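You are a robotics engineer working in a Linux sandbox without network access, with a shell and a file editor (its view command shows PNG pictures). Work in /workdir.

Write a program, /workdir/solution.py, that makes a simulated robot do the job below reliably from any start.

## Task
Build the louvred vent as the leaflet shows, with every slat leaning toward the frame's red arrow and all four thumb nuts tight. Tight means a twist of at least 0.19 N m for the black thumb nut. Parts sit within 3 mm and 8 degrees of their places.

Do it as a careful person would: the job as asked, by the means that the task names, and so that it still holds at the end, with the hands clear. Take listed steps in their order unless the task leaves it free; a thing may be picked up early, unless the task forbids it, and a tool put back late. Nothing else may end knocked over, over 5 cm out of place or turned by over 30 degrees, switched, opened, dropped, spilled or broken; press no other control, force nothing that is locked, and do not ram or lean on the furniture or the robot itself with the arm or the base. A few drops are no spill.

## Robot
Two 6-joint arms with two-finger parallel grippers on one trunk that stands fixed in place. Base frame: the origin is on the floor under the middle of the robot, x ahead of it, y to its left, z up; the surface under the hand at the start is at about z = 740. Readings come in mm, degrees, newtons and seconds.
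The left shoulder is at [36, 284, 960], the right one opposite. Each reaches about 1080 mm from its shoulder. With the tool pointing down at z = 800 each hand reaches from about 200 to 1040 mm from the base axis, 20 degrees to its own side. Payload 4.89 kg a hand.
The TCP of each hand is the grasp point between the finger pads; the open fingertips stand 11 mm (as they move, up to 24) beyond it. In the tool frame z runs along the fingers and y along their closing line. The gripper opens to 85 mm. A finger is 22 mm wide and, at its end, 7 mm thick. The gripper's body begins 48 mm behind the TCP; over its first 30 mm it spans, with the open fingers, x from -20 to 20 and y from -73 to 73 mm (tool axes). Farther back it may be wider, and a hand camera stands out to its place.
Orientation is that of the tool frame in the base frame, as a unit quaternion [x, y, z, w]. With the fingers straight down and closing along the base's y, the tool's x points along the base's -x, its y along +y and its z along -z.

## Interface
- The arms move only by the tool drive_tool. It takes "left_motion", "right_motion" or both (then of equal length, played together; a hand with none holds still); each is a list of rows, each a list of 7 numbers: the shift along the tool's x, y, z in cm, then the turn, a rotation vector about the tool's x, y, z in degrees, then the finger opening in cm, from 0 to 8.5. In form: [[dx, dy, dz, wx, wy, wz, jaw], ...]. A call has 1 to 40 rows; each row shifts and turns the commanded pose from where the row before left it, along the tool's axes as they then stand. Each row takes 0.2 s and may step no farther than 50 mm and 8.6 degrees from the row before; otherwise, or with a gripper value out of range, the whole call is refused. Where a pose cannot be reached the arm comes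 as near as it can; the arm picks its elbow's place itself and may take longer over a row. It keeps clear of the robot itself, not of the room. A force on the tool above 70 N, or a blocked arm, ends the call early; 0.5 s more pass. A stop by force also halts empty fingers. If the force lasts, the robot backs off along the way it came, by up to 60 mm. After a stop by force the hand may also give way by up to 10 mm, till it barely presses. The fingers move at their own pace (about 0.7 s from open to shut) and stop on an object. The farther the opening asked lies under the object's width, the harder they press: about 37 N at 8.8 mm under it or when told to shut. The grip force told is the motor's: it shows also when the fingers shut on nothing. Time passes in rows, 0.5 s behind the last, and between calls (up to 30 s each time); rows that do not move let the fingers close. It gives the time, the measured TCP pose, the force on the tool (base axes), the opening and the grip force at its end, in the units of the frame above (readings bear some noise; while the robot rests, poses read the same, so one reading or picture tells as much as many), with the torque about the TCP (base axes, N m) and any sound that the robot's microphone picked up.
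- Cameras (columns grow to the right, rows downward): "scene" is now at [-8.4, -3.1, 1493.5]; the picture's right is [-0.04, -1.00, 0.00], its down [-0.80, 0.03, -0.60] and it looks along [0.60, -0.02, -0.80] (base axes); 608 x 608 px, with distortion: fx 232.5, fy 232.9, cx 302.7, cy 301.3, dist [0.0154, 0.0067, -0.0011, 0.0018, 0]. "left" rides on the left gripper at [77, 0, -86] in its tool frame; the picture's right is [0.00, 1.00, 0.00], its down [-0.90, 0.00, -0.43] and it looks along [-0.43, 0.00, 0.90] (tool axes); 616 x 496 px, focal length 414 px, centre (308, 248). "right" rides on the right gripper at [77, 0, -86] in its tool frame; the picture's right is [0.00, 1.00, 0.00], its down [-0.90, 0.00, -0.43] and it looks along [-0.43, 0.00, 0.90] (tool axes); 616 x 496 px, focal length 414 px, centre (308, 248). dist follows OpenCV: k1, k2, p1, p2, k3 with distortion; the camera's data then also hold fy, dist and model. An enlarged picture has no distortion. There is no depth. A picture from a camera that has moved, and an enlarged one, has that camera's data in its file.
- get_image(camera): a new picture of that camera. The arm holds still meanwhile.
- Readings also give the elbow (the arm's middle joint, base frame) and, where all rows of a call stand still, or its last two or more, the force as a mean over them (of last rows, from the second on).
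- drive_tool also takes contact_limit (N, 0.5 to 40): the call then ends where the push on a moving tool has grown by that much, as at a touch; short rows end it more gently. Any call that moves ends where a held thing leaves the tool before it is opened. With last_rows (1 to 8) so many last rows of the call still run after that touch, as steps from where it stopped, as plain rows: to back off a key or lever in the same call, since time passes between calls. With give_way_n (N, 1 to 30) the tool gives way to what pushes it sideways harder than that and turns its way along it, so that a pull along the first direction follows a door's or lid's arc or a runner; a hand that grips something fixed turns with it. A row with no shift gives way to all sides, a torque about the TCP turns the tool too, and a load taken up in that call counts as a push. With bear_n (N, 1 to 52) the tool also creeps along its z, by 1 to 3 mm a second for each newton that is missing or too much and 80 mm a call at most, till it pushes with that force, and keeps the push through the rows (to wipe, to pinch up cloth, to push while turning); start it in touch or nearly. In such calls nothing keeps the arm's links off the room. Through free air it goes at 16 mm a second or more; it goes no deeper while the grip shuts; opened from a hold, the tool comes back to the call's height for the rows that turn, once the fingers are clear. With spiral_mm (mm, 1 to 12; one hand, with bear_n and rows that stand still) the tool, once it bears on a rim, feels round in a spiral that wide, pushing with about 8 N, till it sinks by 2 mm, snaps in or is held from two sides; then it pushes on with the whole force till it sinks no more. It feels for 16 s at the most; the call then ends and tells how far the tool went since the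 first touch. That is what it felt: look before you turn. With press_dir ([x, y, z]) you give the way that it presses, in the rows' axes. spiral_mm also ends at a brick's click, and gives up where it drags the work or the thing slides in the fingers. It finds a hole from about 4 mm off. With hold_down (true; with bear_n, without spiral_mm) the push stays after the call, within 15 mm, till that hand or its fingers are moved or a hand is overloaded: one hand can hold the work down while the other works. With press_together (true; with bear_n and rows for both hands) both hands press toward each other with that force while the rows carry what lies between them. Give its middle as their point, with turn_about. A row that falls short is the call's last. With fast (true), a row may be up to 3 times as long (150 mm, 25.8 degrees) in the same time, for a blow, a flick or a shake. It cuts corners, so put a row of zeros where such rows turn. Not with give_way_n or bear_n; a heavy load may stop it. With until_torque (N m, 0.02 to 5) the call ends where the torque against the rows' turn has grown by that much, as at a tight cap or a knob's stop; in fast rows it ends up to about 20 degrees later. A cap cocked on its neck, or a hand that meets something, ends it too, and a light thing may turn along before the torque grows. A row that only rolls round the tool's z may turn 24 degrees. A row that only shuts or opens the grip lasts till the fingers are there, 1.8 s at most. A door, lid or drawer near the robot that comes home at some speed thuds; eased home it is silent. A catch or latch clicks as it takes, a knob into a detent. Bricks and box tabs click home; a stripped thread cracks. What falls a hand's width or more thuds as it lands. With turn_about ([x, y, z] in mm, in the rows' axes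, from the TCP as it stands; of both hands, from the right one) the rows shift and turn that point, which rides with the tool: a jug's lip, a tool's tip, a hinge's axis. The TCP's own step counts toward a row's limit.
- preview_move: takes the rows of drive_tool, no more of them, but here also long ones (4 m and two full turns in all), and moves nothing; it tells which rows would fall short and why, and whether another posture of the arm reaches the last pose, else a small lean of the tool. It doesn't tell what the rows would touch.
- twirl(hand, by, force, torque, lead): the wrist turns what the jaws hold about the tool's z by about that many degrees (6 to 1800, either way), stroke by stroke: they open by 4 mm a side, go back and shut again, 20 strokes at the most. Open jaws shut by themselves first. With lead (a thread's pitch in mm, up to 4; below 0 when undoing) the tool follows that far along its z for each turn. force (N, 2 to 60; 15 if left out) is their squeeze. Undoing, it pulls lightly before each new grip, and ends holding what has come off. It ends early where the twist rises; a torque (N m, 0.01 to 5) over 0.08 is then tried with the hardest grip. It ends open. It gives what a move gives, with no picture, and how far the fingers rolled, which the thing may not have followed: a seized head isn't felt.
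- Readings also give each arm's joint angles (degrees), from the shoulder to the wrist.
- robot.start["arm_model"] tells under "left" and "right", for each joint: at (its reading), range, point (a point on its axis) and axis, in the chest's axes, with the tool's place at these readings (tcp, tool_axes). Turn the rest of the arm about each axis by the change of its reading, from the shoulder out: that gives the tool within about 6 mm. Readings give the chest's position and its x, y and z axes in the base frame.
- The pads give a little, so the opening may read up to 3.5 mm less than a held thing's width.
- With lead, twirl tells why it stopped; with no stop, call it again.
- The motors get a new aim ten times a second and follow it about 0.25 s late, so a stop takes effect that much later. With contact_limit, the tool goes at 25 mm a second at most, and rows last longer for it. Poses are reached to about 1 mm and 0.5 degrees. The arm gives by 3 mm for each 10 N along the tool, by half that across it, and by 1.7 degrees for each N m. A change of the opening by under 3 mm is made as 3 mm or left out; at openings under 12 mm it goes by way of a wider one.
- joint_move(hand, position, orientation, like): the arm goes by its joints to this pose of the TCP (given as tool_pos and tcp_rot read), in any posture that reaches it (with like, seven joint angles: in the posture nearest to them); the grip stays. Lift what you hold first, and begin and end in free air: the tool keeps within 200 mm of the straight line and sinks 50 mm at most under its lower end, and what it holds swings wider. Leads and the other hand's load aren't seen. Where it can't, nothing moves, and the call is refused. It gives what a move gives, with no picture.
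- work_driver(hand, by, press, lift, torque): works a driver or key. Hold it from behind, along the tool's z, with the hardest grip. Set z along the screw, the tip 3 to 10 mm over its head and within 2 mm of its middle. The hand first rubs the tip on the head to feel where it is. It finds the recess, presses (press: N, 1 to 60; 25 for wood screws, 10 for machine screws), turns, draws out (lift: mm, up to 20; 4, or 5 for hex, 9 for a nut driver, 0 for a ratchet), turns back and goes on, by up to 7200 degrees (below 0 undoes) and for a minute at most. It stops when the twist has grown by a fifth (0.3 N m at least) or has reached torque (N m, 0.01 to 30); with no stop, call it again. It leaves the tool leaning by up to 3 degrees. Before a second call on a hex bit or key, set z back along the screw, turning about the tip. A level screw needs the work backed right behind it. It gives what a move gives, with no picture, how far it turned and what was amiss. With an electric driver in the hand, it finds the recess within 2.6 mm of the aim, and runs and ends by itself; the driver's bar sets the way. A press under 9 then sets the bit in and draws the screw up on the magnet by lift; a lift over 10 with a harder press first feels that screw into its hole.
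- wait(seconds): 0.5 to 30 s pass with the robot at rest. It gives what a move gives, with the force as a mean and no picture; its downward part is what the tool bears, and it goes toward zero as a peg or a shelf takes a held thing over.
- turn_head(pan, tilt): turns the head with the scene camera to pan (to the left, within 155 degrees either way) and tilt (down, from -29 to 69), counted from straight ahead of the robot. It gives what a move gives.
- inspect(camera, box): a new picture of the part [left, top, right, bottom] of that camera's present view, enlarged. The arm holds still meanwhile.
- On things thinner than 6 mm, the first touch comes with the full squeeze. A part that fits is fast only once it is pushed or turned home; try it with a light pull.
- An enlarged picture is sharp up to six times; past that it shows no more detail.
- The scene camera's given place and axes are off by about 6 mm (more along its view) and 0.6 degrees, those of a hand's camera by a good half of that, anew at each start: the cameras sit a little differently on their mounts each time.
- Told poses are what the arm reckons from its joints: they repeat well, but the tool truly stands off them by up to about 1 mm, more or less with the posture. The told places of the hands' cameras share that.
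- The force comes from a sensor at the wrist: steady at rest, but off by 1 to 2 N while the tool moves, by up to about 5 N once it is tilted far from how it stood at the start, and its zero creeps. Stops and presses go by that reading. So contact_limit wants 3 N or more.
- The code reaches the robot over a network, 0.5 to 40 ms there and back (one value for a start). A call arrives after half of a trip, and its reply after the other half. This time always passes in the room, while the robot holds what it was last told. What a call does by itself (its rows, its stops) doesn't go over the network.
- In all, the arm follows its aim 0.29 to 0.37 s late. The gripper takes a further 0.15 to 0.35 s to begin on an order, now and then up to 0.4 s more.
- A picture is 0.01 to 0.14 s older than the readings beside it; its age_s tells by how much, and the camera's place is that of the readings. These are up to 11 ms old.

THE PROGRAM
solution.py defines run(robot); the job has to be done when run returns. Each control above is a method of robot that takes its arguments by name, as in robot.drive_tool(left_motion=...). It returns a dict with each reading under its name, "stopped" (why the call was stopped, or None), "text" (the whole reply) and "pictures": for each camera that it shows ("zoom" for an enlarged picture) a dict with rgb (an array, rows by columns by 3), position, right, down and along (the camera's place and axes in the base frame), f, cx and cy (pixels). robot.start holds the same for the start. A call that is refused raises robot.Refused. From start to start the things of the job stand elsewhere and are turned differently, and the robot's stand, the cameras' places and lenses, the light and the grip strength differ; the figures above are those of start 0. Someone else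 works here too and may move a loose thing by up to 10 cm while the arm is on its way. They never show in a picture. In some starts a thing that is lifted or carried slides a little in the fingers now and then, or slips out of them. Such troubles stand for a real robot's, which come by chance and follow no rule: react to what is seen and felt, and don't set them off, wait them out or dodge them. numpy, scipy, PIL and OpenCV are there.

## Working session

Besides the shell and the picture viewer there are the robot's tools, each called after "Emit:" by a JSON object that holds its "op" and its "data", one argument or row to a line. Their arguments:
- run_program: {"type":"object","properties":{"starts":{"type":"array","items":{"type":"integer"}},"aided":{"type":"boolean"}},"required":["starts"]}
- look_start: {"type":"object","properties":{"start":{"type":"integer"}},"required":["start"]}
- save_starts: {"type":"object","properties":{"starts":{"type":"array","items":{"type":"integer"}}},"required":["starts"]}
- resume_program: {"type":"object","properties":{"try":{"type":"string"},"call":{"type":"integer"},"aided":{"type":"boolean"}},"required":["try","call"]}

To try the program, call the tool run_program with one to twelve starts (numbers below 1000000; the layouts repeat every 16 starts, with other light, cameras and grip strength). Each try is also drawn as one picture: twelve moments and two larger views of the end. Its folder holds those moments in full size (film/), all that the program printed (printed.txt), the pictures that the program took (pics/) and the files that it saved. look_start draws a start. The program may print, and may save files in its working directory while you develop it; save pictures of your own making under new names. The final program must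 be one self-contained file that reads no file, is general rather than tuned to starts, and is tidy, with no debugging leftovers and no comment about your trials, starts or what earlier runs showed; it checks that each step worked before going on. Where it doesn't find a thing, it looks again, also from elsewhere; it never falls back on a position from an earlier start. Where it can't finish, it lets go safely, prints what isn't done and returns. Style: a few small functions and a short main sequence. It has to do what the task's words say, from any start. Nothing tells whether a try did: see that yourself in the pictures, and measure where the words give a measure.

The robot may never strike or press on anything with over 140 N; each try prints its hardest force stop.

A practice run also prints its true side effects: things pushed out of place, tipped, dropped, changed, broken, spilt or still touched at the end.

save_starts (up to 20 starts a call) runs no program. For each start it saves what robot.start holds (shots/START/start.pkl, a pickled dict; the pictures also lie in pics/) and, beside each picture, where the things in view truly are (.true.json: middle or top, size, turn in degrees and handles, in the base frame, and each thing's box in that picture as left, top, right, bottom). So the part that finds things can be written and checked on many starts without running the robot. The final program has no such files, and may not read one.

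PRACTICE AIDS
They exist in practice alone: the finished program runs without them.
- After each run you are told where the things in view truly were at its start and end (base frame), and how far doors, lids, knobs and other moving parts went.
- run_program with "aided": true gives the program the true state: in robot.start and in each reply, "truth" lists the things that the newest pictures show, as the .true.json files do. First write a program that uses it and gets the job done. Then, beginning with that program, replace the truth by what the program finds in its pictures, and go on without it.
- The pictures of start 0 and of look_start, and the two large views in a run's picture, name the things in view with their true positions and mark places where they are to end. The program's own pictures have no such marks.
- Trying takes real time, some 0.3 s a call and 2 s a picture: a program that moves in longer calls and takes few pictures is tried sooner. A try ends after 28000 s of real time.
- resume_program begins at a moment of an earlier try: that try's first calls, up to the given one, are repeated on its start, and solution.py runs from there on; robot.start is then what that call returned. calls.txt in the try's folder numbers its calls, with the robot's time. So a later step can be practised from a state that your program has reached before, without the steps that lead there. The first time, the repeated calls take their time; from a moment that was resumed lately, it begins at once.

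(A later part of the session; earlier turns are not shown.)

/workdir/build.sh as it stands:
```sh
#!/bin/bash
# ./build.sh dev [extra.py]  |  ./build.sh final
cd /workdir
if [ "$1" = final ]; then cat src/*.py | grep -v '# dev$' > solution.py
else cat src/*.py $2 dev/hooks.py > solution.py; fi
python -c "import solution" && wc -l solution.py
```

Emit:
{"op": "run_program", "data": {
  "starts": [202,204,206,208,302,305,400,404,406,500,503,505],
  "aided": true
}}

```text
start 202: the program ran to its end; ended at 2558 s after 1323 calls; force stops 0; side effects: none; picture: runs/032_start202/film.png
truly, at the start (base frame, mm): vent frame middle [754.0, -92.0, 771.0], turned 25.0 degrees; slotted comb middle [553.0, 181.0, 750.0], turned -80.0 degrees; slotted comb middle [636.0, 275.0, 750.0], turned -92.0 degrees; louvre slat middle [743.0, 416.0, 744.0], turned -178.0 degrees; louvre slat middle [775.0, 297.0, 769.0], turned 90.0 degrees; louvre slat middle [775.0, 267.0, 769.0], turned 90.0 degrees; louvre slat middle [797.0, 391.0, 745.0], turned 168.0 degrees; louvre slat middle [775.0, 193.0, 769.0], turned -90.0 degrees; louvre slat middle [775.0, 163.0, 769.0], turned -90.0 degrees; louvre slat middle [775.0, 133.0, 769.0], turned -90.0 degrees; louvre slat middle [775.0, 103.0, 769.0], turned -90.0 degrees; spacer sleeve middle [520.0, -386.0, 763.0], turned -20.0 degrees; spacer sleeve middle [611.0, -518.0, 763.0], turned 156.0 degrees; spacer sleeve middle [589.0, -275.0, 769.0], turned -46.0 degrees; spacer sleeve middle [558.0, -176.0, 763.0], turned 178.0 degrees; finger guard middle [841.0, -451.0, 751.0], turned 109.0 degrees
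truly, at the end (base frame, mm): vent frame middle [753.0, -91.0, 771.0], turned 25.0 degrees; slotted comb middle [779.0, -144.0, 752.0], turned -155.0 degrees; slotted comb middle [729.0, -39.0, 752.0], turned -155.0 degrees; louvre slat middle [826.0, -56.0, 768.0], turned 25.0 degrees; louvre slat middle [694.0, -120.0, 768.0], turned 25.0 degrees; louvre slat middle [713.0, -112.0, 768.0], turned 25.0 degrees; louvre slat middle [807.0, -66.0, 768.0], turned 25.0 degrees; louvre slat middle [788.0, -74.0, 768.0], turned 25.0 degrees; louvre slat middle [732.0, -102.0, 768.0], turned 25.0 degrees; louvre slat middle [751.0, -93.0, 768.0], turned 25.0 degrees; louvre slat middle [770.0, -84.0, 768.0], turned 25.0 degrees; spacer sleeve middle [635.0, -83.0, 767.0], turned -103.0 degrees; finger guard middle [754.0, -91.0, 801.0], turned 25.0 degrees; black thumb nut middle [634.0, -83.0, 806.0], turned -157.0 degrees; black thumb nut middle [872.0, -99.0, 806.0], turned -173.0 degrees; black thumb nut middle [684.0, -188.0, 806.0], turned -84.0 degrees
#51 Looking again: the fingers met something on their way down
#74 Looking again: the comb has slipped out
#129 Looking again: the comb has slipped out
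#163 Looking again: a comb had to be set down on its way
#271 Looking again: the slat has slipped out
#305 Looking again: a slat had to be set down on its way
#404 Looking again: the slat has slipped out
#517 Looking again: the sleeve has slipped out
#628 Looking again: the sleeve has slipped out
#765 Looking again: the nut has slipped out
#816 Looking again: the nut has slipped out
#839 Looking again: the nut is not where it was
#983 Looking again: no loose nut is in sight
#1000 Looking again: the nut is not where it was
#1144 Looking again: no loose nut is in sight
#1161 Looking again: the nut is not where it was
#1305 Looking again: no loose nut is in sight
#1322 Looking again: the nut is not where it was
#1323 Not done: 1 x nut.

start 204: the program ran to its end; ended at 1286 s after 653 calls; force stops 0; side effects: none; picture: runs/032_start204/film.png
truly, at the start (base frame, mm): vent frame middle [672.0, -35.0, 771.0], turned -174.0 degrees; slotted comb middle [611.0, 348.0, 750.0], turned 80.0 degrees; slotted comb middle [674.0, 255.0, 750.0], turned -88.0 degrees; louvre slat middle [935.0, 447.0, 744.0], turned -10.0 degrees; louvre slat middle [825.0, 347.0, 769.0], turned 90.0 degrees; louvre slat middle [740.0, 463.0, 744.0], turned 124.0 degrees; louvre slat middle [825.0, 273.0, 769.0], turned -90.0 degrees; louvre slat middle [825.0, 243.0, 769.0], turned -90.0 degrees; louvre slat middle [710.0, 288.0, 744.0], turned -178.0 degrees; louvre slat middle [825.0, 183.0, 769.0], turned -90.0 degrees; louvre slat middle [801.0, 122.0, 747.0], turned 119.0 degrees; spacer sleeve middle [637.0, -316.0, 769.0], turned -42.0 degrees; spacer sleeve middle [843.0, -31.0, 763.0], turned 161.0 degrees; spacer sleeve middle [577.0, -363.0, 763.0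], turned -48.0 degrees; spacer sleeve middle [677.0, -259.0, 769.0], turned 64.0 degrees; finger guard middle [899.0, -384.0, 751.0], turned -164.0 degrees
truly, at the end (base frame, mm): vent frame middle [699.0, -56.0, 771.0], turned 176.0 degrees; slotted comb middle [695.0, -114.0, 752.0], turned 176.0 degrees; slotted comb middle [703.0, 3.0, 752.0], turned 176.0 degrees; louvre slat middle [619.0, -50.0, 768.0], turned 176.0 degrees; louvre slat middle [766.0, -61.0, 768.0], turned 176.0 degrees; louvre slat middle [661.0, -54.0, 768.0], turned 176.0 degrees; louvre slat middle [745.0, -58.0, 768.0], turned 176.0 degrees; louvre slat middle [724.0, -56.0, 768.0], turned 176.0 degrees; louvre slat middle [682.0, -55.0, 768.0], turned 176.0 degrees; louvre slat middle [703.0, -54.0, 768.0], turned 176.0 degrees; louvre slat middle [640.0, -52.0, 768.0], turned 176.0 degrees; spacer sleeve middle [601.0, -15.0, 765.0], turned -33.0 degrees; spacer sleeve middle [843.0, -31.0, 763.0], turned 161.0 degrees; spacer sleeve middle [807.0, -4.0, 767.0], turned 11.0 degrees; spacer sleeve middle [592.0, -107.0, 767.0], turned -152.0 degrees; finger guard middle [899.0, -384.0, 751.0], turned -164.0 degrees
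#62 Looking again: the frame is not where it was
#129 Looking again: the comb has slipped out
#265 Looking again: the slat has slipped out
#368 Looking again: the slat has slipped out
#458 Looking again: the sleeve has slipped out
#511 Looking again: the sleeve has slipped out
#537 Looking again: the fingers met something on their way down
#556 Looking again: the fingers met something on their way down
#577 Looking again: the fingers met something on their way down
#597 Looking again: the fingers met something on their way down
#616 Looking again: the fingers met something on their way down
#634 Looking again: the fingers met something on their way down
#652 Looking again: the fingers met something on their way down
#653 Not done: 2 x sleeve.
#653 Not done: 1 x guard.
#653 Not done: 4 x nut.

start 206: the program ran to its end; ended at 1263 s after 667 calls; force stops 0; side effects: none; picture: runs/032_start206/film.png
truly, at the start (base frame, mm): vent frame middle [704.0, -81.0, 771.0], turned -121.0 degrees; slotted comb middle [517.0, 71.0, 750.0], turned -83.0 degrees; slotted comb middle [608.0, 236.0, 750.0], turned -90.0 degrees; louvre slat middle [780.0, 393.0, 744.0], turned 70.0 degrees; louvre slat middle [725.0, 297.0, 769.0], turned 90.0 degrees; louvre slat middle [833.0, 158.0, 744.0], turned -173.0 degrees; louvre slat middle [725.0, 223.0, 769.0], turned -90.0 degrees; louvre slat middle [725.0, 193.0, 769.0], turned -90.0 degrees; louvre slat middle [725.0, 163.0, 769.0], turned -90.0 degrees; louvre slat middle [725.0, 133.0, 769.0], turned -90.0 degrees; louvre slat middle [725.0, 103.0, 769.0], turned -90.0 degrees; spacer sleeve middle [514.0, -192.0, 763.0], turned 100.0 degrees; spacer sleeve middle [468.0, -206.0, 763.0],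 turned 83.0 degrees; spacer sleeve middle [519.0, -143.0, 763.0], turned 76.0 degrees; spacer sleeve middle [517.0, -518.0, 763.0], turned 103.0 degrees; finger guard middle [755.0, -471.0, 751.0], turned 153.0 degrees
truly, at the end (base frame, mm): vent frame middle [713.0, -86.0, 771.0], turned -117.0 degrees; slotted comb middle [765.0, -112.0, 752.0], turned -118.0 degrees; slotted comb middle [661.0, -59.0, 752.0], turned 63.0 degrees; louvre slat middle [696.0, -120.0, 768.0], turned -118.0 degrees; louvre slat middle [676.0, -157.0, 768.0], turned -118.0 degrees; louvre slat middle [687.0, -139.0, 768.0], turned -118.0 degrees; louvre slat middle [744.0, -26.0, 768.0], turned -118.0 degrees; louvre slat middle [734.0, -45.0, 768.0], turned -118.0 degrees; louvre slat middle [725.0, -64.0, 768.0], turned -118.0 degrees; louvre slat middle [715.0, -82.0, 768.0], turned -118.0 degrees; louvre slat middle [706.0, -101.0, 768.0], turned -118.0 degrees; spacer sleeve middle [710.0, 33.0, 767.0], turned -168.0 degrees; spacer sleeve middle [813.0, -21.0, 767.0], turned -34.0 degrees; spacer sleeve middle [613.0, -152.0, 767.0], turned -177.0 degrees; spacer sleeve middle [717.0, -205.0, 767.0], turned -45.0 degrees; finger guard middle [714.0, -86.0, 801.0], turned 63.0 degrees
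#55 Looking again: the comb has slipped out
#178 Looking again: the slat has slipped out
#331 Looking again: the slat has slipped out
#605 Looking again: the nut has slipped out
#667 The vent is built and its nuts are tight.

start 208: the program ran to its end; ended at 1193 s after 658 calls; force stops 0; side effects: none; picture: runs/032_start208/film.png
truly, at the start (base frame, mm): vent frame middle [744.0, -106.0, 771.0], turned -93.0 degrees; slotted comb middle [536.0, 230.0, 750.0], turned -95.0 degrees; slotted comb middle [601.0, 220.0, 750.0], turned -92.0 degrees; louvre slat middle [621.0, 430.0, 744.0], turned 157.0 degrees; louvre slat middle [913.0, 299.0, 744.0], turned 3.0 degrees; louvre slat middle [775.0, 267.0, 769.0], turned 90.0 degrees; louvre slat middle [775.0, 223.0, 769.0], turned -90.0 degrees; louvre slat middle [775.0, 193.0, 769.0], turned -90.0 degrees; louvre slat middle [887.0, 60.0, 744.0], turned -12.0 degrees; louvre slat middle [542.0, -24.0, 744.0], turned -157.0 degrees; louvre slat middle [732.0, 73.0, 752.0], turned 102.0 degrees; spacer sleeve middle [555.0, -148.0, 763.0], turned -162.0 degrees; spacer sleeve middle [600.0, -148.0, 763.0], turned 129.0 degrees; spacer sleeve middle [521.0, -174.0, 763.0], turned 72.0 degrees; spacer sleeve middle [802.0, -346.0, 763.0], turned 9.0 degrees; finger guard middle [799.0, -493.0, 751.0], turned -26.0 degrees
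truly, at the end (base frame, mm): vent frame middle [742.0, -107.0, 771.0], turned -92.0 degrees; slotted comb middle [800.0, -109.0, 752.0], turned 88.0 degrees; slotted comb middle [685.0, -105.0, 752.0], turned 88.0 degrees; louvre slat middle [742.0, -124.0, 768.0], turned -92.0 degrees; louvre slat middle [742.0, -145.0, 768.0], turned -92.0 degrees; louvre slat middle [744.0, -40.0, 768.0], turned -92.0 degrees; louvre slat middle [744.0, -61.0, 768.0], turned -92.0 degrees; louvre slat middle [743.0, -82.0, 768.0], turned -92.0 degrees; louvre slat middle [740.0, -187.0, 768.0], turned -92.0 degrees; louvre slat middle [743.0, -103.0, 768.0], turned -92.0 degrees; louvre slat middle [742.0, -166.0, 768.0], turned -92.0 degrees; spacer sleeve middle [803.0, -5.0, 767.0], turned 168.0 degrees; spacer sleeve middle [798.0, -213.0, 767.0], turned -67.0 degrees; spacer sleeve middle [688.0, -1.0, 767.0], turned -69.0 degrees; spacer sleeve middle [682.0, -209.0, 767.0], turned -81.0 degrees; finger guard middle [743.0, -106.0, 801.0], turned -91.0 degrees
#257 Looking again: the slat has slipped out
#291 Looking again: a slat had to be set down on its way
#428 Looking again: the sleeve has slipped out
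#603 Looking again: the fingers have no hold of the nut
#658 The vent is built and its nuts are tight.

start 302: the program ran to its end; ended at 3191 s after 891 calls; force stops 0; side effects: vent nut on the floor; picture: runs/032_start302/film.png
truly, at the start (base frame, mm): vent frame middle [704.0, -81.0, 771.0], turned -121.0 degrees; slotted comb middle [517.0, 71.0, 750.0], turned -83.0 degrees; slotted comb middle [608.0, 236.0, 750.0], turned -90.0 degrees; louvre slat middle [780.0, 393.0, 744.0], turned 70.0 degrees; louvre slat middle [725.0, 297.0, 769.0], turned 90.0 degrees; louvre slat middle [833.0, 158.0, 744.0], turned -173.0 degrees; louvre slat middle [725.0, 223.0, 769.0], turned -90.0 degrees; louvre slat middle [725.0, 193.0, 769.0], turned -90.0 degrees; louvre slat middle [725.0, 163.0, 769.0], turned -90.0 degrees; louvre slat middle [725.0, 133.0, 769.0], turned -90.0 degrees; louvre slat middle [725.0, 103.0, 769.0], turned -90.0 degrees; spacer sleeve middle [514.0, -192.0, 763.0], turned 100.0 degrees; spacer sleeve middle [468.0, -206.0, 763.0], turned 83.0 degrees; spacer sleeve middle [519.0, -143.0, 763.0], turned 76.0 degrees; spacer sleeve middle [517.0, -518.0, 763.0], turned 103.0 degrees; finger guard middle [755.0, -471.0, 751.0], turned 153.0 degrees
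truly, at the end (base frame, mm): vent frame middle [704.0, -81.0, 771.0], turned -121.0 degrees; slotted comb middle [583.0, 94.0, 751.0], turned -104.0 degrees; slotted comb middle [596.0, 60.0, 750.0], turned -104.0 degrees; louvre slat middle [780.0, 393.0, 744.0], turned 70.0 degrees; louvre slat middle [725.0, 297.0, 769.0], turned 90.0 degrees; louvre slat middle [833.0, 158.0, 744.0], turned -173.0 degrees; louvre slat middle [725.0, 223.0, 769.0], turned -90.0 degrees; louvre slat middle [725.0, 193.0, 769.0], turned -90.0 degrees; louvre slat middle [725.0, 163.0, 769.0], turned -90.0 degrees; louvre slat middle [725.0, 133.0, 769.0], turned -90.0 degrees; louvre slat middle [725.0, 103.0, 769.0], turned -90.0 degrees; spacer sleeve middle [514.0, -192.0, 763.0], turned 100.0 degrees; spacer sleeve middle [468.0, -206.0, 763.0], turned 83.0 degrees; spacer sleeve middle [519.0, -143.0, 763.0], turned 76.0 degrees; spacer sleeve middle [517.0, -518.0, 763.0], turned 103.0 degrees; finger guard middle [755.0, -471.0, 751.0], turned 153.0 degrees
#55 Looking again: the comb has slipped out
#84 Looking again: the comb has slipped out
#114 Looking again: the comb has slipped out
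#272 Looking again: no loose comb is in sight
#424 Looking again: no loose comb is in sight
#576 Looking again: no loose comb is in sight
#728 Looking again: no loose comb is in sight
#890 Looking again: the fingers met something on their way down
#891 Not done: 2 x comb.

start 305: the program ran to its end; ended at 1242 s after 455 calls; force stops 0; side effects: none; picture: runs/032_start305/film.png
truly, at the start (base frame, mm): vent frame middle [725.0, -80.0, 771.0], turned -90.0 degrees; slotted comb middle [582.0, 168.0, 750.0], turned -89.0 degrees; slotted comb middle [640.0, 257.0, 750.0], turned -92.0 degrees; louvre slat middle [730.0, 431.0, 744.0], turned 23.0 degrees; louvre slat middle [775.0, 297.0, 769.0], turned 90.0 degrees; louvre slat middle [909.0, 334.0, 744.0], turned 165.0 degrees; louvre slat middle [775.0, 223.0, 769.0], turned -90.0 degrees; louvre slat middle [775.0, 193.0, 769.0], turned -90.0 degrees; louvre slat middle [544.0, -9.0, 744.0], turned -109.0 degrees; louvre slat middle [775.0, 133.0, 769.0], turned -90.0 degrees; louvre slat middle [775.0, 103.0, 769.0], turned -90.0 degrees; spacer sleeve middle [901.0, -124.0, 763.0], turned -18.0 degrees; spacer sleeve middle [845.0, -73.0, 763.0], turned 29.0 degrees; spacer sleeve middle [558.0, -556.0, 763.0], turned 111.0 degrees; spacer sleeve middle [595.0, -63.0, 763.0], turned -132.0 degrees; finger guard middle [880.0, -445.0, 751.0], turned 161.0 degrees
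truly, at the end (base frame, mm): vent frame middle [725.0, -80.0, 771.0], turned -90.0 degrees; slotted comb middle [667.0, -79.0, 752.0], turned -90.0 degrees; slotted comb middle [783.0, -80.0, 752.0], turned 90.0 degrees; louvre slat middle [730.0, 431.0, 744.0], turned 23.0 degrees; louvre slat middle [775.0, 297.0, 769.0], turned 90.0 degrees; louvre slat middle [909.0, 334.0, 744.0], turned 165.0 degrees; louvre slat middle [776.0, 223.0, 769.0], turned -90.0 degrees; louvre slat middle [775.0, 193.0, 769.0], turned -90.0 degrees; louvre slat middle [544.0, -9.0, 744.0], turned -109.0 degrees; louvre slat middle [775.0, 133.0, 769.0], turned -90.0 degrees; louvre slat middle [775.0, 103.0, 769.0], turned -90.0 degrees; spacer sleeve middle [901.0, -124.0, 763.0], turned -18.0 degrees; spacer sleeve middle [836.0, -123.0, 746.0], turned 38.0 degrees; spacer sleeve middle [558.0, -556.0, 763.0], turned 111.0 degrees; spacer sleeve middle [595.0, -63.0, 763.0], turned -132.0 degrees; finger guard middle [880.0, -445.0, 751.0], turned 161.0 degrees
#55 Looking again: the comb has slipped out
#84 Looking again: the comb has slipped out
#113 Looking again: the comb has slipped out
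#160 Looking again: the comb is not where it was
#327 Looking again: the comb has slipped out
#357 Looking again: the comb has slipped out
#386 Looking again: the comb has slipped out
#415 Looking again: the comb has slipped out
#455 The vent is built and its nuts are tight.

start 400: the program ran to its end; ended at 980 s after 508 calls; force stops 0; side effects: none; picture: runs/032_start400/film.png
truly, at the start (base frame, mm): vent frame middle [744.0, -106.0, 771.0], turned -93.0 degrees; slotted comb middle [536.0, 230.0, 750.0], turned -95.0 degrees; slotted comb middle [601.0, 220.0, 750.0], turned -92.0 degrees; louvre slat middle [621.0, 430.0, 744.0], turned 157.0 degrees; louvre slat middle [913.0, 299.0, 744.0], turned 3.0 degrees; louvre slat middle [775.0, 267.0, 769.0], turned 90.0 degrees; louvre slat middle [775.0, 223.0, 769.0], turned -90.0 degrees; louvre slat middle [775.0, 193.0, 769.0], turned -90.0 degrees; louvre slat middle [887.0, 60.0, 744.0], turned -12.0 degrees; louvre slat middle [542.0, -24.0, 744.0], turned -157.0 degrees; louvre slat middle [732.0, 73.0, 752.0], turned 102.0 degrees; spacer sleeve middle [555.0, -148.0, 763.0], turned -162.0 degrees; spacer sleeve middle [600.0, -148.0, 763.0], turned 129.0 degrees; spacer sleeve middle [521.0, -174.0, 763.0], turned 72.0 degrees; spacer sleeve middle [802.0, -346.0, 763.0], turned 9.0 degrees; finger guard middle [799.0, -493.0, 751.0], turned -26.0 degrees
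truly, at the end (base frame, mm): vent frame middle [743.0, -107.0, 771.0], turned -93.0 degrees; slotted comb middle [801.0, -110.0, 752.0], turned -93.0 degrees; slotted comb middle [685.0, -105.0, 752.0], turned 87.0 degrees; louvre slat middle [744.0, -83.0, 768.0], turned -93.0 degrees; louvre slat middle [742.0, -125.0, 768.0], turned -93.0 degrees; louvre slat middle [746.0, -41.0, 768.0], turned -93.0 degrees; louvre slat middle [744.0, -62.0, 768.0], turned -93.0 degrees; louvre slat middle [739.0, -188.0, 768.0], turned -93.0 degrees; louvre slat middle [741.0, -146.0, 768.0], turned -93.0 degrees; louvre slat middle [744.0, -104.0, 768.0], turned -93.0 degrees; louvre slat middle [740.0, -167.0, 768.0], turned -93.0 degrees; spacer sleeve middle [555.0, -148.0, 763.0], turned -162.0 degrees; spacer sleeve middle [600.0, -148.0, 763.0], turned 129.0 degrees; spacer sleeve middle [521.0, -174.0, 763.0], turned 72.0 degrees; spacer sleeve middle [802.0, -346.0, 763.0], turned 9.0 degrees; finger guard middle [799.0, -493.0, 751.0], turned -26.0 degrees
#112 Looking again: the slat has slipped out
#154 Looking again: the slat has slipped out
#206 Looking again: the slat has slipped out
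#238 Looking again: the fingers have no hold of the slat
#286 Looking again: the slat has slipped out
#321 Looking again: a slat had to be set down on its way
#412 Looking again: a slat had to be slid clear first
#435 Looking again: the slat has slipped out
#469 Looking again: the slat has slipped out
#508 The vent is built and its nuts are tight.

start 404: the program ran to its end; ended at 1209 s after 668 calls; force stops 0; side effects: none; picture: runs/032_start404/film.png
truly, at the start (base frame, mm): vent frame middle [601.0, -26.0, 771.0], turned 81.0 degrees; slotted comb middle [541.0, 250.0, 750.0], turned 95.0 degrees; slotted comb middle [622.0, 249.0, 750.0], turned -90.0 degrees; louvre slat middle [775.0, 377.0, 769.0], turned 90.0 degrees; louvre slat middle [788.0, 466.0, 744.0], turned -148.0 degrees; louvre slat middle [678.0, 343.0, 744.0], turned 7.0 degrees; louvre slat middle [775.0, 273.0, 769.0], turned -90.0 degrees; louvre slat middle [775.0, 243.0, 769.0], turned -90.0 degrees; louvre slat middle [775.0, 213.0, 769.0], turned -90.0 degrees; louvre slat middle [793.0, 67.0, 744.0], turned 135.0 degrees; louvre slat middle [775.0, 153.0, 769.0], turned -90.0 degrees; spacer sleeve middle [525.0, -216.0, 763.0], turned 16.0 degrees; spacer sleeve middle [516.0, -308.0, 763.0], turned 22.0 degrees; spacer sleeve middle [681.0, -342.0, 763.0], turned 71.0 degrees; spacer sleeve middle [826.0, -102.0, 763.0], turned 15.0 degrees; finger guard middle [787.0, -325.0, 751.0], turned -92.0 degrees
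truly, at the end (base frame, mm): vent frame middle [601.0, -26.0, 771.0], turned 81.0 degrees; slotted comb middle [544.0, -18.0, 752.0], turned -99.0 degrees; slotted comb middle [659.0, -35.0, 752.0], turned 81.0 degrees; louvre slat middle [591.0, -92.0, 768.0], turned 81.0 degrees; louvre slat middle [602.0, -9.0, 768.0], turned 81.0 degrees; louvre slat middle [601.0, -30.0, 768.0], turned 81.0 degrees; louvre slat middle [614.0, 53.0, 768.0], turned 81.0 degrees; louvre slat middle [610.0, 32.0, 768.0], turned 81.0 degrees; louvre slat middle [595.0, -72.0, 768.0], turned 81.0 degrees; louvre slat middle [607.0, 11.0, 768.0], turned 81.0 degrees; louvre slat middle [598.0, -51.0, 768.0], turned 81.0 degrees; spacer sleeve middle [525.0, -216.0, 763.0], turned 16.0 degrees; spacer sleeve middle [516.0, -308.0, 763.0], turned 22.0 degrees; spacer sleeve middle [681.0, -342.0, 763.0], turned 71.0 degrees; spacer sleeve middle [826.0, -102.0, 763.0], turned 15.0 degrees; finger guard middle [787.0, -325.0, 751.0], turned -92.0 degrees
#114 Looking again: the slat has slipped out
#177 Looking again: the slat has slipped out
#230 Looking again: the slat has slipped out
#281 Looking again: a slat had to be slid clear first
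#327 Looking again: the slat has slipped out
#404 Looking again: the fingers have no hold of the slat
#425 Looking again: the slat has slipped out
#452 Looking again: the fingers have no hold of the slat
#481 Looking again: a slat had to be set down on its way
#502 Looking again: the fingers have no hold of the slat
#530 Looking again: a slat had to be set down on its way
#575 Looking again: the fingers have no hold of the slat
#598 Looking again: the slat has slipped out
#634 Looking again: a slat had to be set down on its way
#668 The vent is built and its nuts are tight.

start 406: the program ran to its end; ended at 1077 s after 603 calls; force stops 0; side effects: none; picture: runs/032_start406/film.png
truly, at the start (base frame, mm): vent frame middle [768.0, -87.0, 771.0], turned 176.0 degrees; slotted comb middle [629.0, 156.0, 750.0], turned -92.0 degrees; slotted comb middle [674.0, 142.0, 750.0], turned -92.0 degrees; louvre slat middle [591.0, 101.0, 744.0], turned -4.0 degrees; louvre slat middle [978.0, 238.0, 744.0], turned -103.0 degrees; louvre slat middle [711.0, 282.0, 744.0], turned -178.0 degrees; louvre slat middle [825.0, 173.0, 769.0], turned -90.0 degrees; louvre slat middle [825.0, 143.0, 769.0], turned -90.0 degrees; louvre slat middle [825.0, 113.0, 769.0], turned -90.0 degrees; louvre slat middle [825.0, 83.0, 769.0], turned -90.0 degrees; louvre slat middle [825.0, 53.0, 769.0], turned -90.0 degrees; spacer sleeve middle [619.0, -240.0, 763.0], turned -177.0 degrees; spacer sleeve middle [577.0, -94.0, 763.0], turned 58.0 degrees; spacer sleeve middle [657.0, -584.0, 763.0], turned -54.0 degrees; spacer sleeve middle [726.0, -304.0, 763.0], turned -68.0 degrees; finger guard middle [868.0, -438.0, 751.0], turned -98.0 degrees
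truly, at the end (base frame, mm): vent frame middle [768.0, -87.0, 771.0], turned 176.0 degrees; slotted comb middle [764.0, -144.0, 752.0], turned -4.0 degrees; slotted comb middle [773.0, -29.0, 752.0], turned 176.0 degrees; louvre slat middle [751.0, -85.0, 768.0], turned 176.0 degrees; louvre slat middle [709.0, -83.0, 768.0], turned 176.0 degrees; louvre slat middle [730.0, -84.0, 768.0], turned 176.0 degrees; louvre slat middle [814.0, -90.0, 768.0], turned 176.0 degrees; louvre slat middle [688.0, -80.0, 768.0], turned 176.0 degrees; louvre slat middle [793.0, -89.0, 768.0], turned 176.0 degrees; louvre slat middle [772.0, -88.0, 768.0], turned 176.0 degrees; louvre slat middle [835.0, -91.0, 768.0], turned 176.0 degrees; spacer sleeve middle [619.0, -240.0, 763.0], turned -177.0 degrees; spacer sleeve middle [577.0, -94.0, 763.0], turned 58.0 degrees; spacer sleeve middle [657.0, -584.0, 763.0], turned -54.0 degrees; spacer sleeve middle [726.0, -304.0, 763.0], turned -68.0 degrees; finger guard middle [868.0, -438.0, 751.0], turned -98.0 degrees
#112 Looking again: the slat has slipped out
#147 Looking again: a slat had to be slid clear first
#228 Looking again: the slat has slipped out
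#255 Looking again: a slat had to be slid clear first
#284 Looking again: a slat had to be set down on its way
#403 Looking again: the slat has slipped out
#427 Looking again: the fingers met something on their way down
#446 Looking again: the fingers met something on their way down
#474 Looking again: a slat had to be set down on its way
#522 Looking again: the slat has slipped out
#553 Looking again: nothing bears the slat where it was to be set down
#603 The vent is built and its nuts are tight.

start 500: the program ran to its end; ended at 2688 s after 1320 calls; force stops 0; side effects: none; picture: runs/032_start500/film.png
truly, at the start (base frame, mm): vent frame middle [601.0, -26.0, 771.0], turned 81.0 degrees; slotted comb middle [541.0, 250.0, 750.0], turned 95.0 degrees; slotted comb middle [622.0, 249.0, 750.0], turned -90.0 degrees; louvre slat middle [775.0, 377.0, 769.0], turned 90.0 degrees; louvre slat middle [788.0, 466.0, 744.0], turned -148.0 degrees; louvre slat middle [678.0, 343.0, 744.0], turned 7.0 degrees; louvre slat middle [775.0, 273.0, 769.0], turned -90.0 degrees; louvre slat middle [775.0, 243.0, 769.0], turned -90.0 degrees; louvre slat middle [775.0, 213.0, 769.0], turned -90.0 degrees; louvre slat middle [793.0, 67.0, 744.0], turned 135.0 degrees; louvre slat middle [775.0, 153.0, 769.0], turned -90.0 degrees; spacer sleeve middle [525.0, -216.0, 763.0], turned 16.0 degrees; spacer sleeve middle [516.0, -308.0, 763.0], turned 22.0 degrees; spacer sleeve middle [681.0, -342.0, 763.0], turned 71.0 degrees; spacer sleeve middle [826.0, -102.0, 763.0], turned 15.0 degrees; finger guard middle [787.0, -325.0, 751.0], turned -92.0 degrees
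truly, at the end (base frame, mm): vent frame middle [601.0, -28.0, 771.0], turned 82.0 degrees; slotted comb middle [543.0, -19.0, 752.0], turned -98.0 degrees; slotted comb middle [658.0, -36.0, 752.0], turned 82.0 degrees; louvre slat middle [594.0, -73.0, 768.0], turned 82.0 degrees; louvre slat middle [606.0, 10.0, 768.0], turned 82.0 degrees; louvre slat middle [608.0, 31.0, 768.0], turned 82.0 degrees; louvre slat middle [591.0, -94.0, 768.0], turned 82.0 degrees; louvre slat middle [598.0, -52.0, 768.0], turned 82.0 degrees; louvre slat middle [600.0, -31.0, 768.0], turned 82.0 degrees; louvre slat middle [612.0, 52.0, 768.0], turned 82.0 degrees; louvre slat middle [603.0, -11.0, 768.0], turned 82.0 degrees; spacer sleeve middle [558.0, 84.0, 767.0], turned 102.0 degrees; spacer sleeve middle [528.0, -122.0, 767.0], turned 11.0 degrees; finger guard middle [600.0, -28.0, 801.0], turned 82.0 degrees; black thumb nut middle [649.0, -22.0, 800.0], turned -4.0 degrees; black thumb nut middle [643.0, -139.0, 806.0], turned -121.0 degrees
#321 Looking again: the sleeve has slipped out
#407 Looking again: the sleeve has slipped out
#461 Looking again: the sleeve has slipped out
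#499 Looking again: the guard has slipped out
#563 Looking again: the nut has slipped out
#647 Looking again: the nut has slipped out
#692 Looking again: the nut is not where it was
#836 Looking again: no loose nut is in sight
#853 Looking again: the nut is not where it was
#997 Looking again: no loose nut is in sight
#1014 Looking again: the nut is not where it was
#1158 Looking again: no loose nut is in sight
#1175 Looking again: the nut is not where it was
#1319 Looking again: no loose nut is in sight
#1320 Not done: 1 x nut.

start 503: the program ran to its end; ended at 1324 s after 735 calls; force stops 0; side effects: none; picture: runs/032_start503/film.png
truly, at the start (base frame, mm): vent frame middle [637.0, -129.0, 771.0], turned -88.0 degrees; slotted comb middle [485.0, 153.0, 750.0], turned -108.0 degrees; slotted comb middle [561.0, 195.0, 750.0], turned -92.0 degrees; louvre slat middle [659.0, 383.0, 744.0], turned 70.0 degrees; louvre slat middle [733.0, 83.0, 769.0], turned -90.0 degrees; louvre slat middle [675.0, 217.0, 769.0], turned 90.0 degrees; louvre slat middle [675.0, 173.0, 769.0], turned -90.0 degrees; louvre slat middle [675.0, 143.0, 769.0], turned -90.0 degrees; louvre slat middle [747.0, -140.0, 744.0], turned -175.0 degrees; louvre slat middle [455.0, -84.0, 744.0], turned -14.0 degrees; louvre slat middle [675.0, 53.0, 769.0], turned -90.0 degrees; spacer sleeve middle [487.0, -219.0, 763.0], turned 66.0 degrees; spacer sleeve middle [521.0, -115.0, 763.0], turned 63.0 degrees; spacer sleeve middle [424.0, -325.0, 763.0], turned 86.0 degrees; spacer sleeve middle [510.0, -76.0, 763.0], turned -137.0 degrees; finger guard middle [747.0, -534.0, 751.0], turned -14.0 degrees
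truly, at the end (base frame, mm): vent frame middle [637.0, -129.0, 771.0], turned -88.0 degrees; slotted comb middle [694.0, -127.0, 752.0], turned 92.0 degrees; slotted comb middle [579.0, -130.0, 752.0], turned 91.0 degrees; louvre slat middle [640.0, -209.0, 768.0], turned -89.0 degrees; louvre slat middle [638.0, -146.0, 768.0], turned -89.0 degrees; louvre slat middle [637.0, -167.0, 768.0], turned -89.0 degrees; louvre slat middle [637.0, -104.0, 768.0], turned -89.0 degrees; louvre slat middle [635.0, -83.0, 768.0], turned -89.0 degrees; louvre slat middle [635.0, -62.0, 768.0], turned -89.0 degrees; louvre slat middle [639.0, -188.0, 768.0], turned -89.0 degrees; louvre slat middle [637.0, -125.0, 768.0], turned -89.0 degrees; spacer sleeve middle [582.0, -235.0, 767.0], turned 68.0 degrees; spacer sleeve middle [577.0, -26.0, 767.0], turned -139.0 degrees; spacer sleeve middle [698.0, -231.0, 767.0], turned 69.0 degrees; finger guard middle [747.0, -534.0, 751.0], turned -14.0 degrees; black thumb nut middle [509.0, -409.0, 754.0], turned 158.0 degrees
#134 Looking again: the slat has slipped out
#287 Looking again: the slat has slipped out
#342 Looking again: the slat has slipped out
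#408 Looking again: the sleeve has slipped out
#470 Looking again: the sleeve has slipped out
#525 Looking again: the sleeve has slipped out
#583 Looking again: the sleeve has slipped out
#656 Looking again: no hand can get at a sleeve
#669 Looking again: no hand can get at a sleeve
#682 Looking again: no hand can get at a sleeve
#695 Looking again: no hand can get at a sleeve
#708 Looking again: no hand can get at a sleeve
#721 Looking again: no hand can get at a sleeve
#734 Looking again: no hand can get at a sleeve
#735 Not done: 1 x sleeve.
#735 Not done: 1 x guard.
#735 Not done: 4 x nut.

start 505: the program ran to its end; ended at 2387 s after 915 calls; force stops 0; side effects: none; picture: runs/032_start505/film.png
truly, at the start (base frame, mm): vent frame middle [665.0, -132.0, 771.0], turned -91.0 degrees; slotted comb middle [503.0, 102.0, 750.0], turned -85.0 degrees; slotted comb middle [569.0, 173.0, 750.0], turned -87.0 degrees; louvre slat middle [725.0, 277.0, 769.0], turned 90.0 degrees; louvre slat middle [725.0, 247.0, 769.0], turned 90.0 degrees; louvre slat middle [833.0, -182.0, 744.0], turned -5.0 degrees; louvre slat middle [725.0, 173.0, 769.0], turned -90.0 degrees; louvre slat middle [689.0, 349.0, 744.0], turned 77.0 degrees; louvre slat middle [725.0, 113.0, 769.0], turned -90.0 degrees; louvre slat middle [725.0, 83.0, 769.0], turned -90.0 degrees; louvre slat middle [725.0, 53.0, 769.0], turned -90.0 degrees; spacer sleeve middle [547.0, -379.0, 769.0], turned 57.0 degrees; spacer sleeve middle [540.0, -270.0, 763.0], turned 4.0 degrees; spacer sleeve middle [525.0, -106.0, 763.0], turned -149.0 degrees; spacer sleeve middle [646.0, -301.0, 763.0], turned -76.0 degrees; finger guard middle [824.0, -464.0, 751.0], turned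 -180.0 degrees
truly, at the end (base frame, mm): vent frame middle [665.0, -132.0, 771.0], turned -91.0 degrees; slotted comb middle [723.0, -133.0, 752.0], turned -91.0 degrees; slotted comb middle [608.0, -131.0, 752.0], turned -92.0 degrees; louvre slat middle [665.0, -107.0, 768.0], turned -91.0 degrees; louvre slat middle [667.0, -86.0, 768.0], turned -91.0 degrees; louvre slat middle [664.0, -212.0, 768.0], turned -91.0 degrees; louvre slat middle [667.0, -65.0, 768.0], turned -91.0 degrees; louvre slat middle [665.0, -191.0, 768.0], turned -91.0 degrees; louvre slat middle [666.0, -128.0, 768.0], turned -91.0 degrees; louvre slat middle [665.0, -149.0, 768.0], turned -91.0 degrees; louvre slat middle [665.0, -170.0, 768.0], turned -91.0 degrees; spacer sleeve middle [605.0, -235.0, 767.0], turned -78.0 degrees; spacer sleeve middle [721.0, -237.0, 767.0], turned 66.0 degrees; spacer sleeve middle [644.0, -9.0, 753.0], turned -28.0 degrees; spacer sleeve middle [609.0, -26.0, 767.0], turned 132.0 degrees; finger guard middle [824.0, -464.0, 751.0], turned -180.0 degrees
#347 Looking again: the sleeve has slipped out
#427 Looking again: the sleeve has slipped out
#448 Looking again: the sleeve is not where it was
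#465 Looking again: the sleeve is not where it was
#624 Looking again: the sleeve is not where it was
#653 Looking again: no hand can get at a sleeve
#729 Looking again: the sleeve is not where it was
#895 Looking again: the fingers met something on their way down
#914 Looking again: the sleeve is not where it was
#915 Not done: 1 x sleeve.
#915 Not done: 1 x guard.
#915 Not done: 4 x nut.
```

```bash
cd /workdir; ./build.sh final
```

```text
1624 solution.py
```

```bash
cd /workdir; ls; wc -l src/*.py solution.py; ls runs 2>/dev/null | tail -20
```

```text
build.sh
data
dev
mont.py
pics
runs
shots
solution.py
src
start0
tmp
   125 src/00_geometry.py
   131 src/10_shapes.py
   172 src/20_vision.py
   237 src/25_survey.py
   128 src/30_arm.py
   262 src/40_bench.py
   172 src/50_plan.py
   434 src/60_skills.py
  1624 solution.py
  3285 total
031_start1014
031_start1015
031_start1016
031_start1017
031_start1018
031_start1019
031_start1020
031_start1023
032_start202
032_start204
032_start206
032_start208
032_start302
032_start305
032_start400
032_start404
032_start406
032_start500
032_start503
032_start505
```

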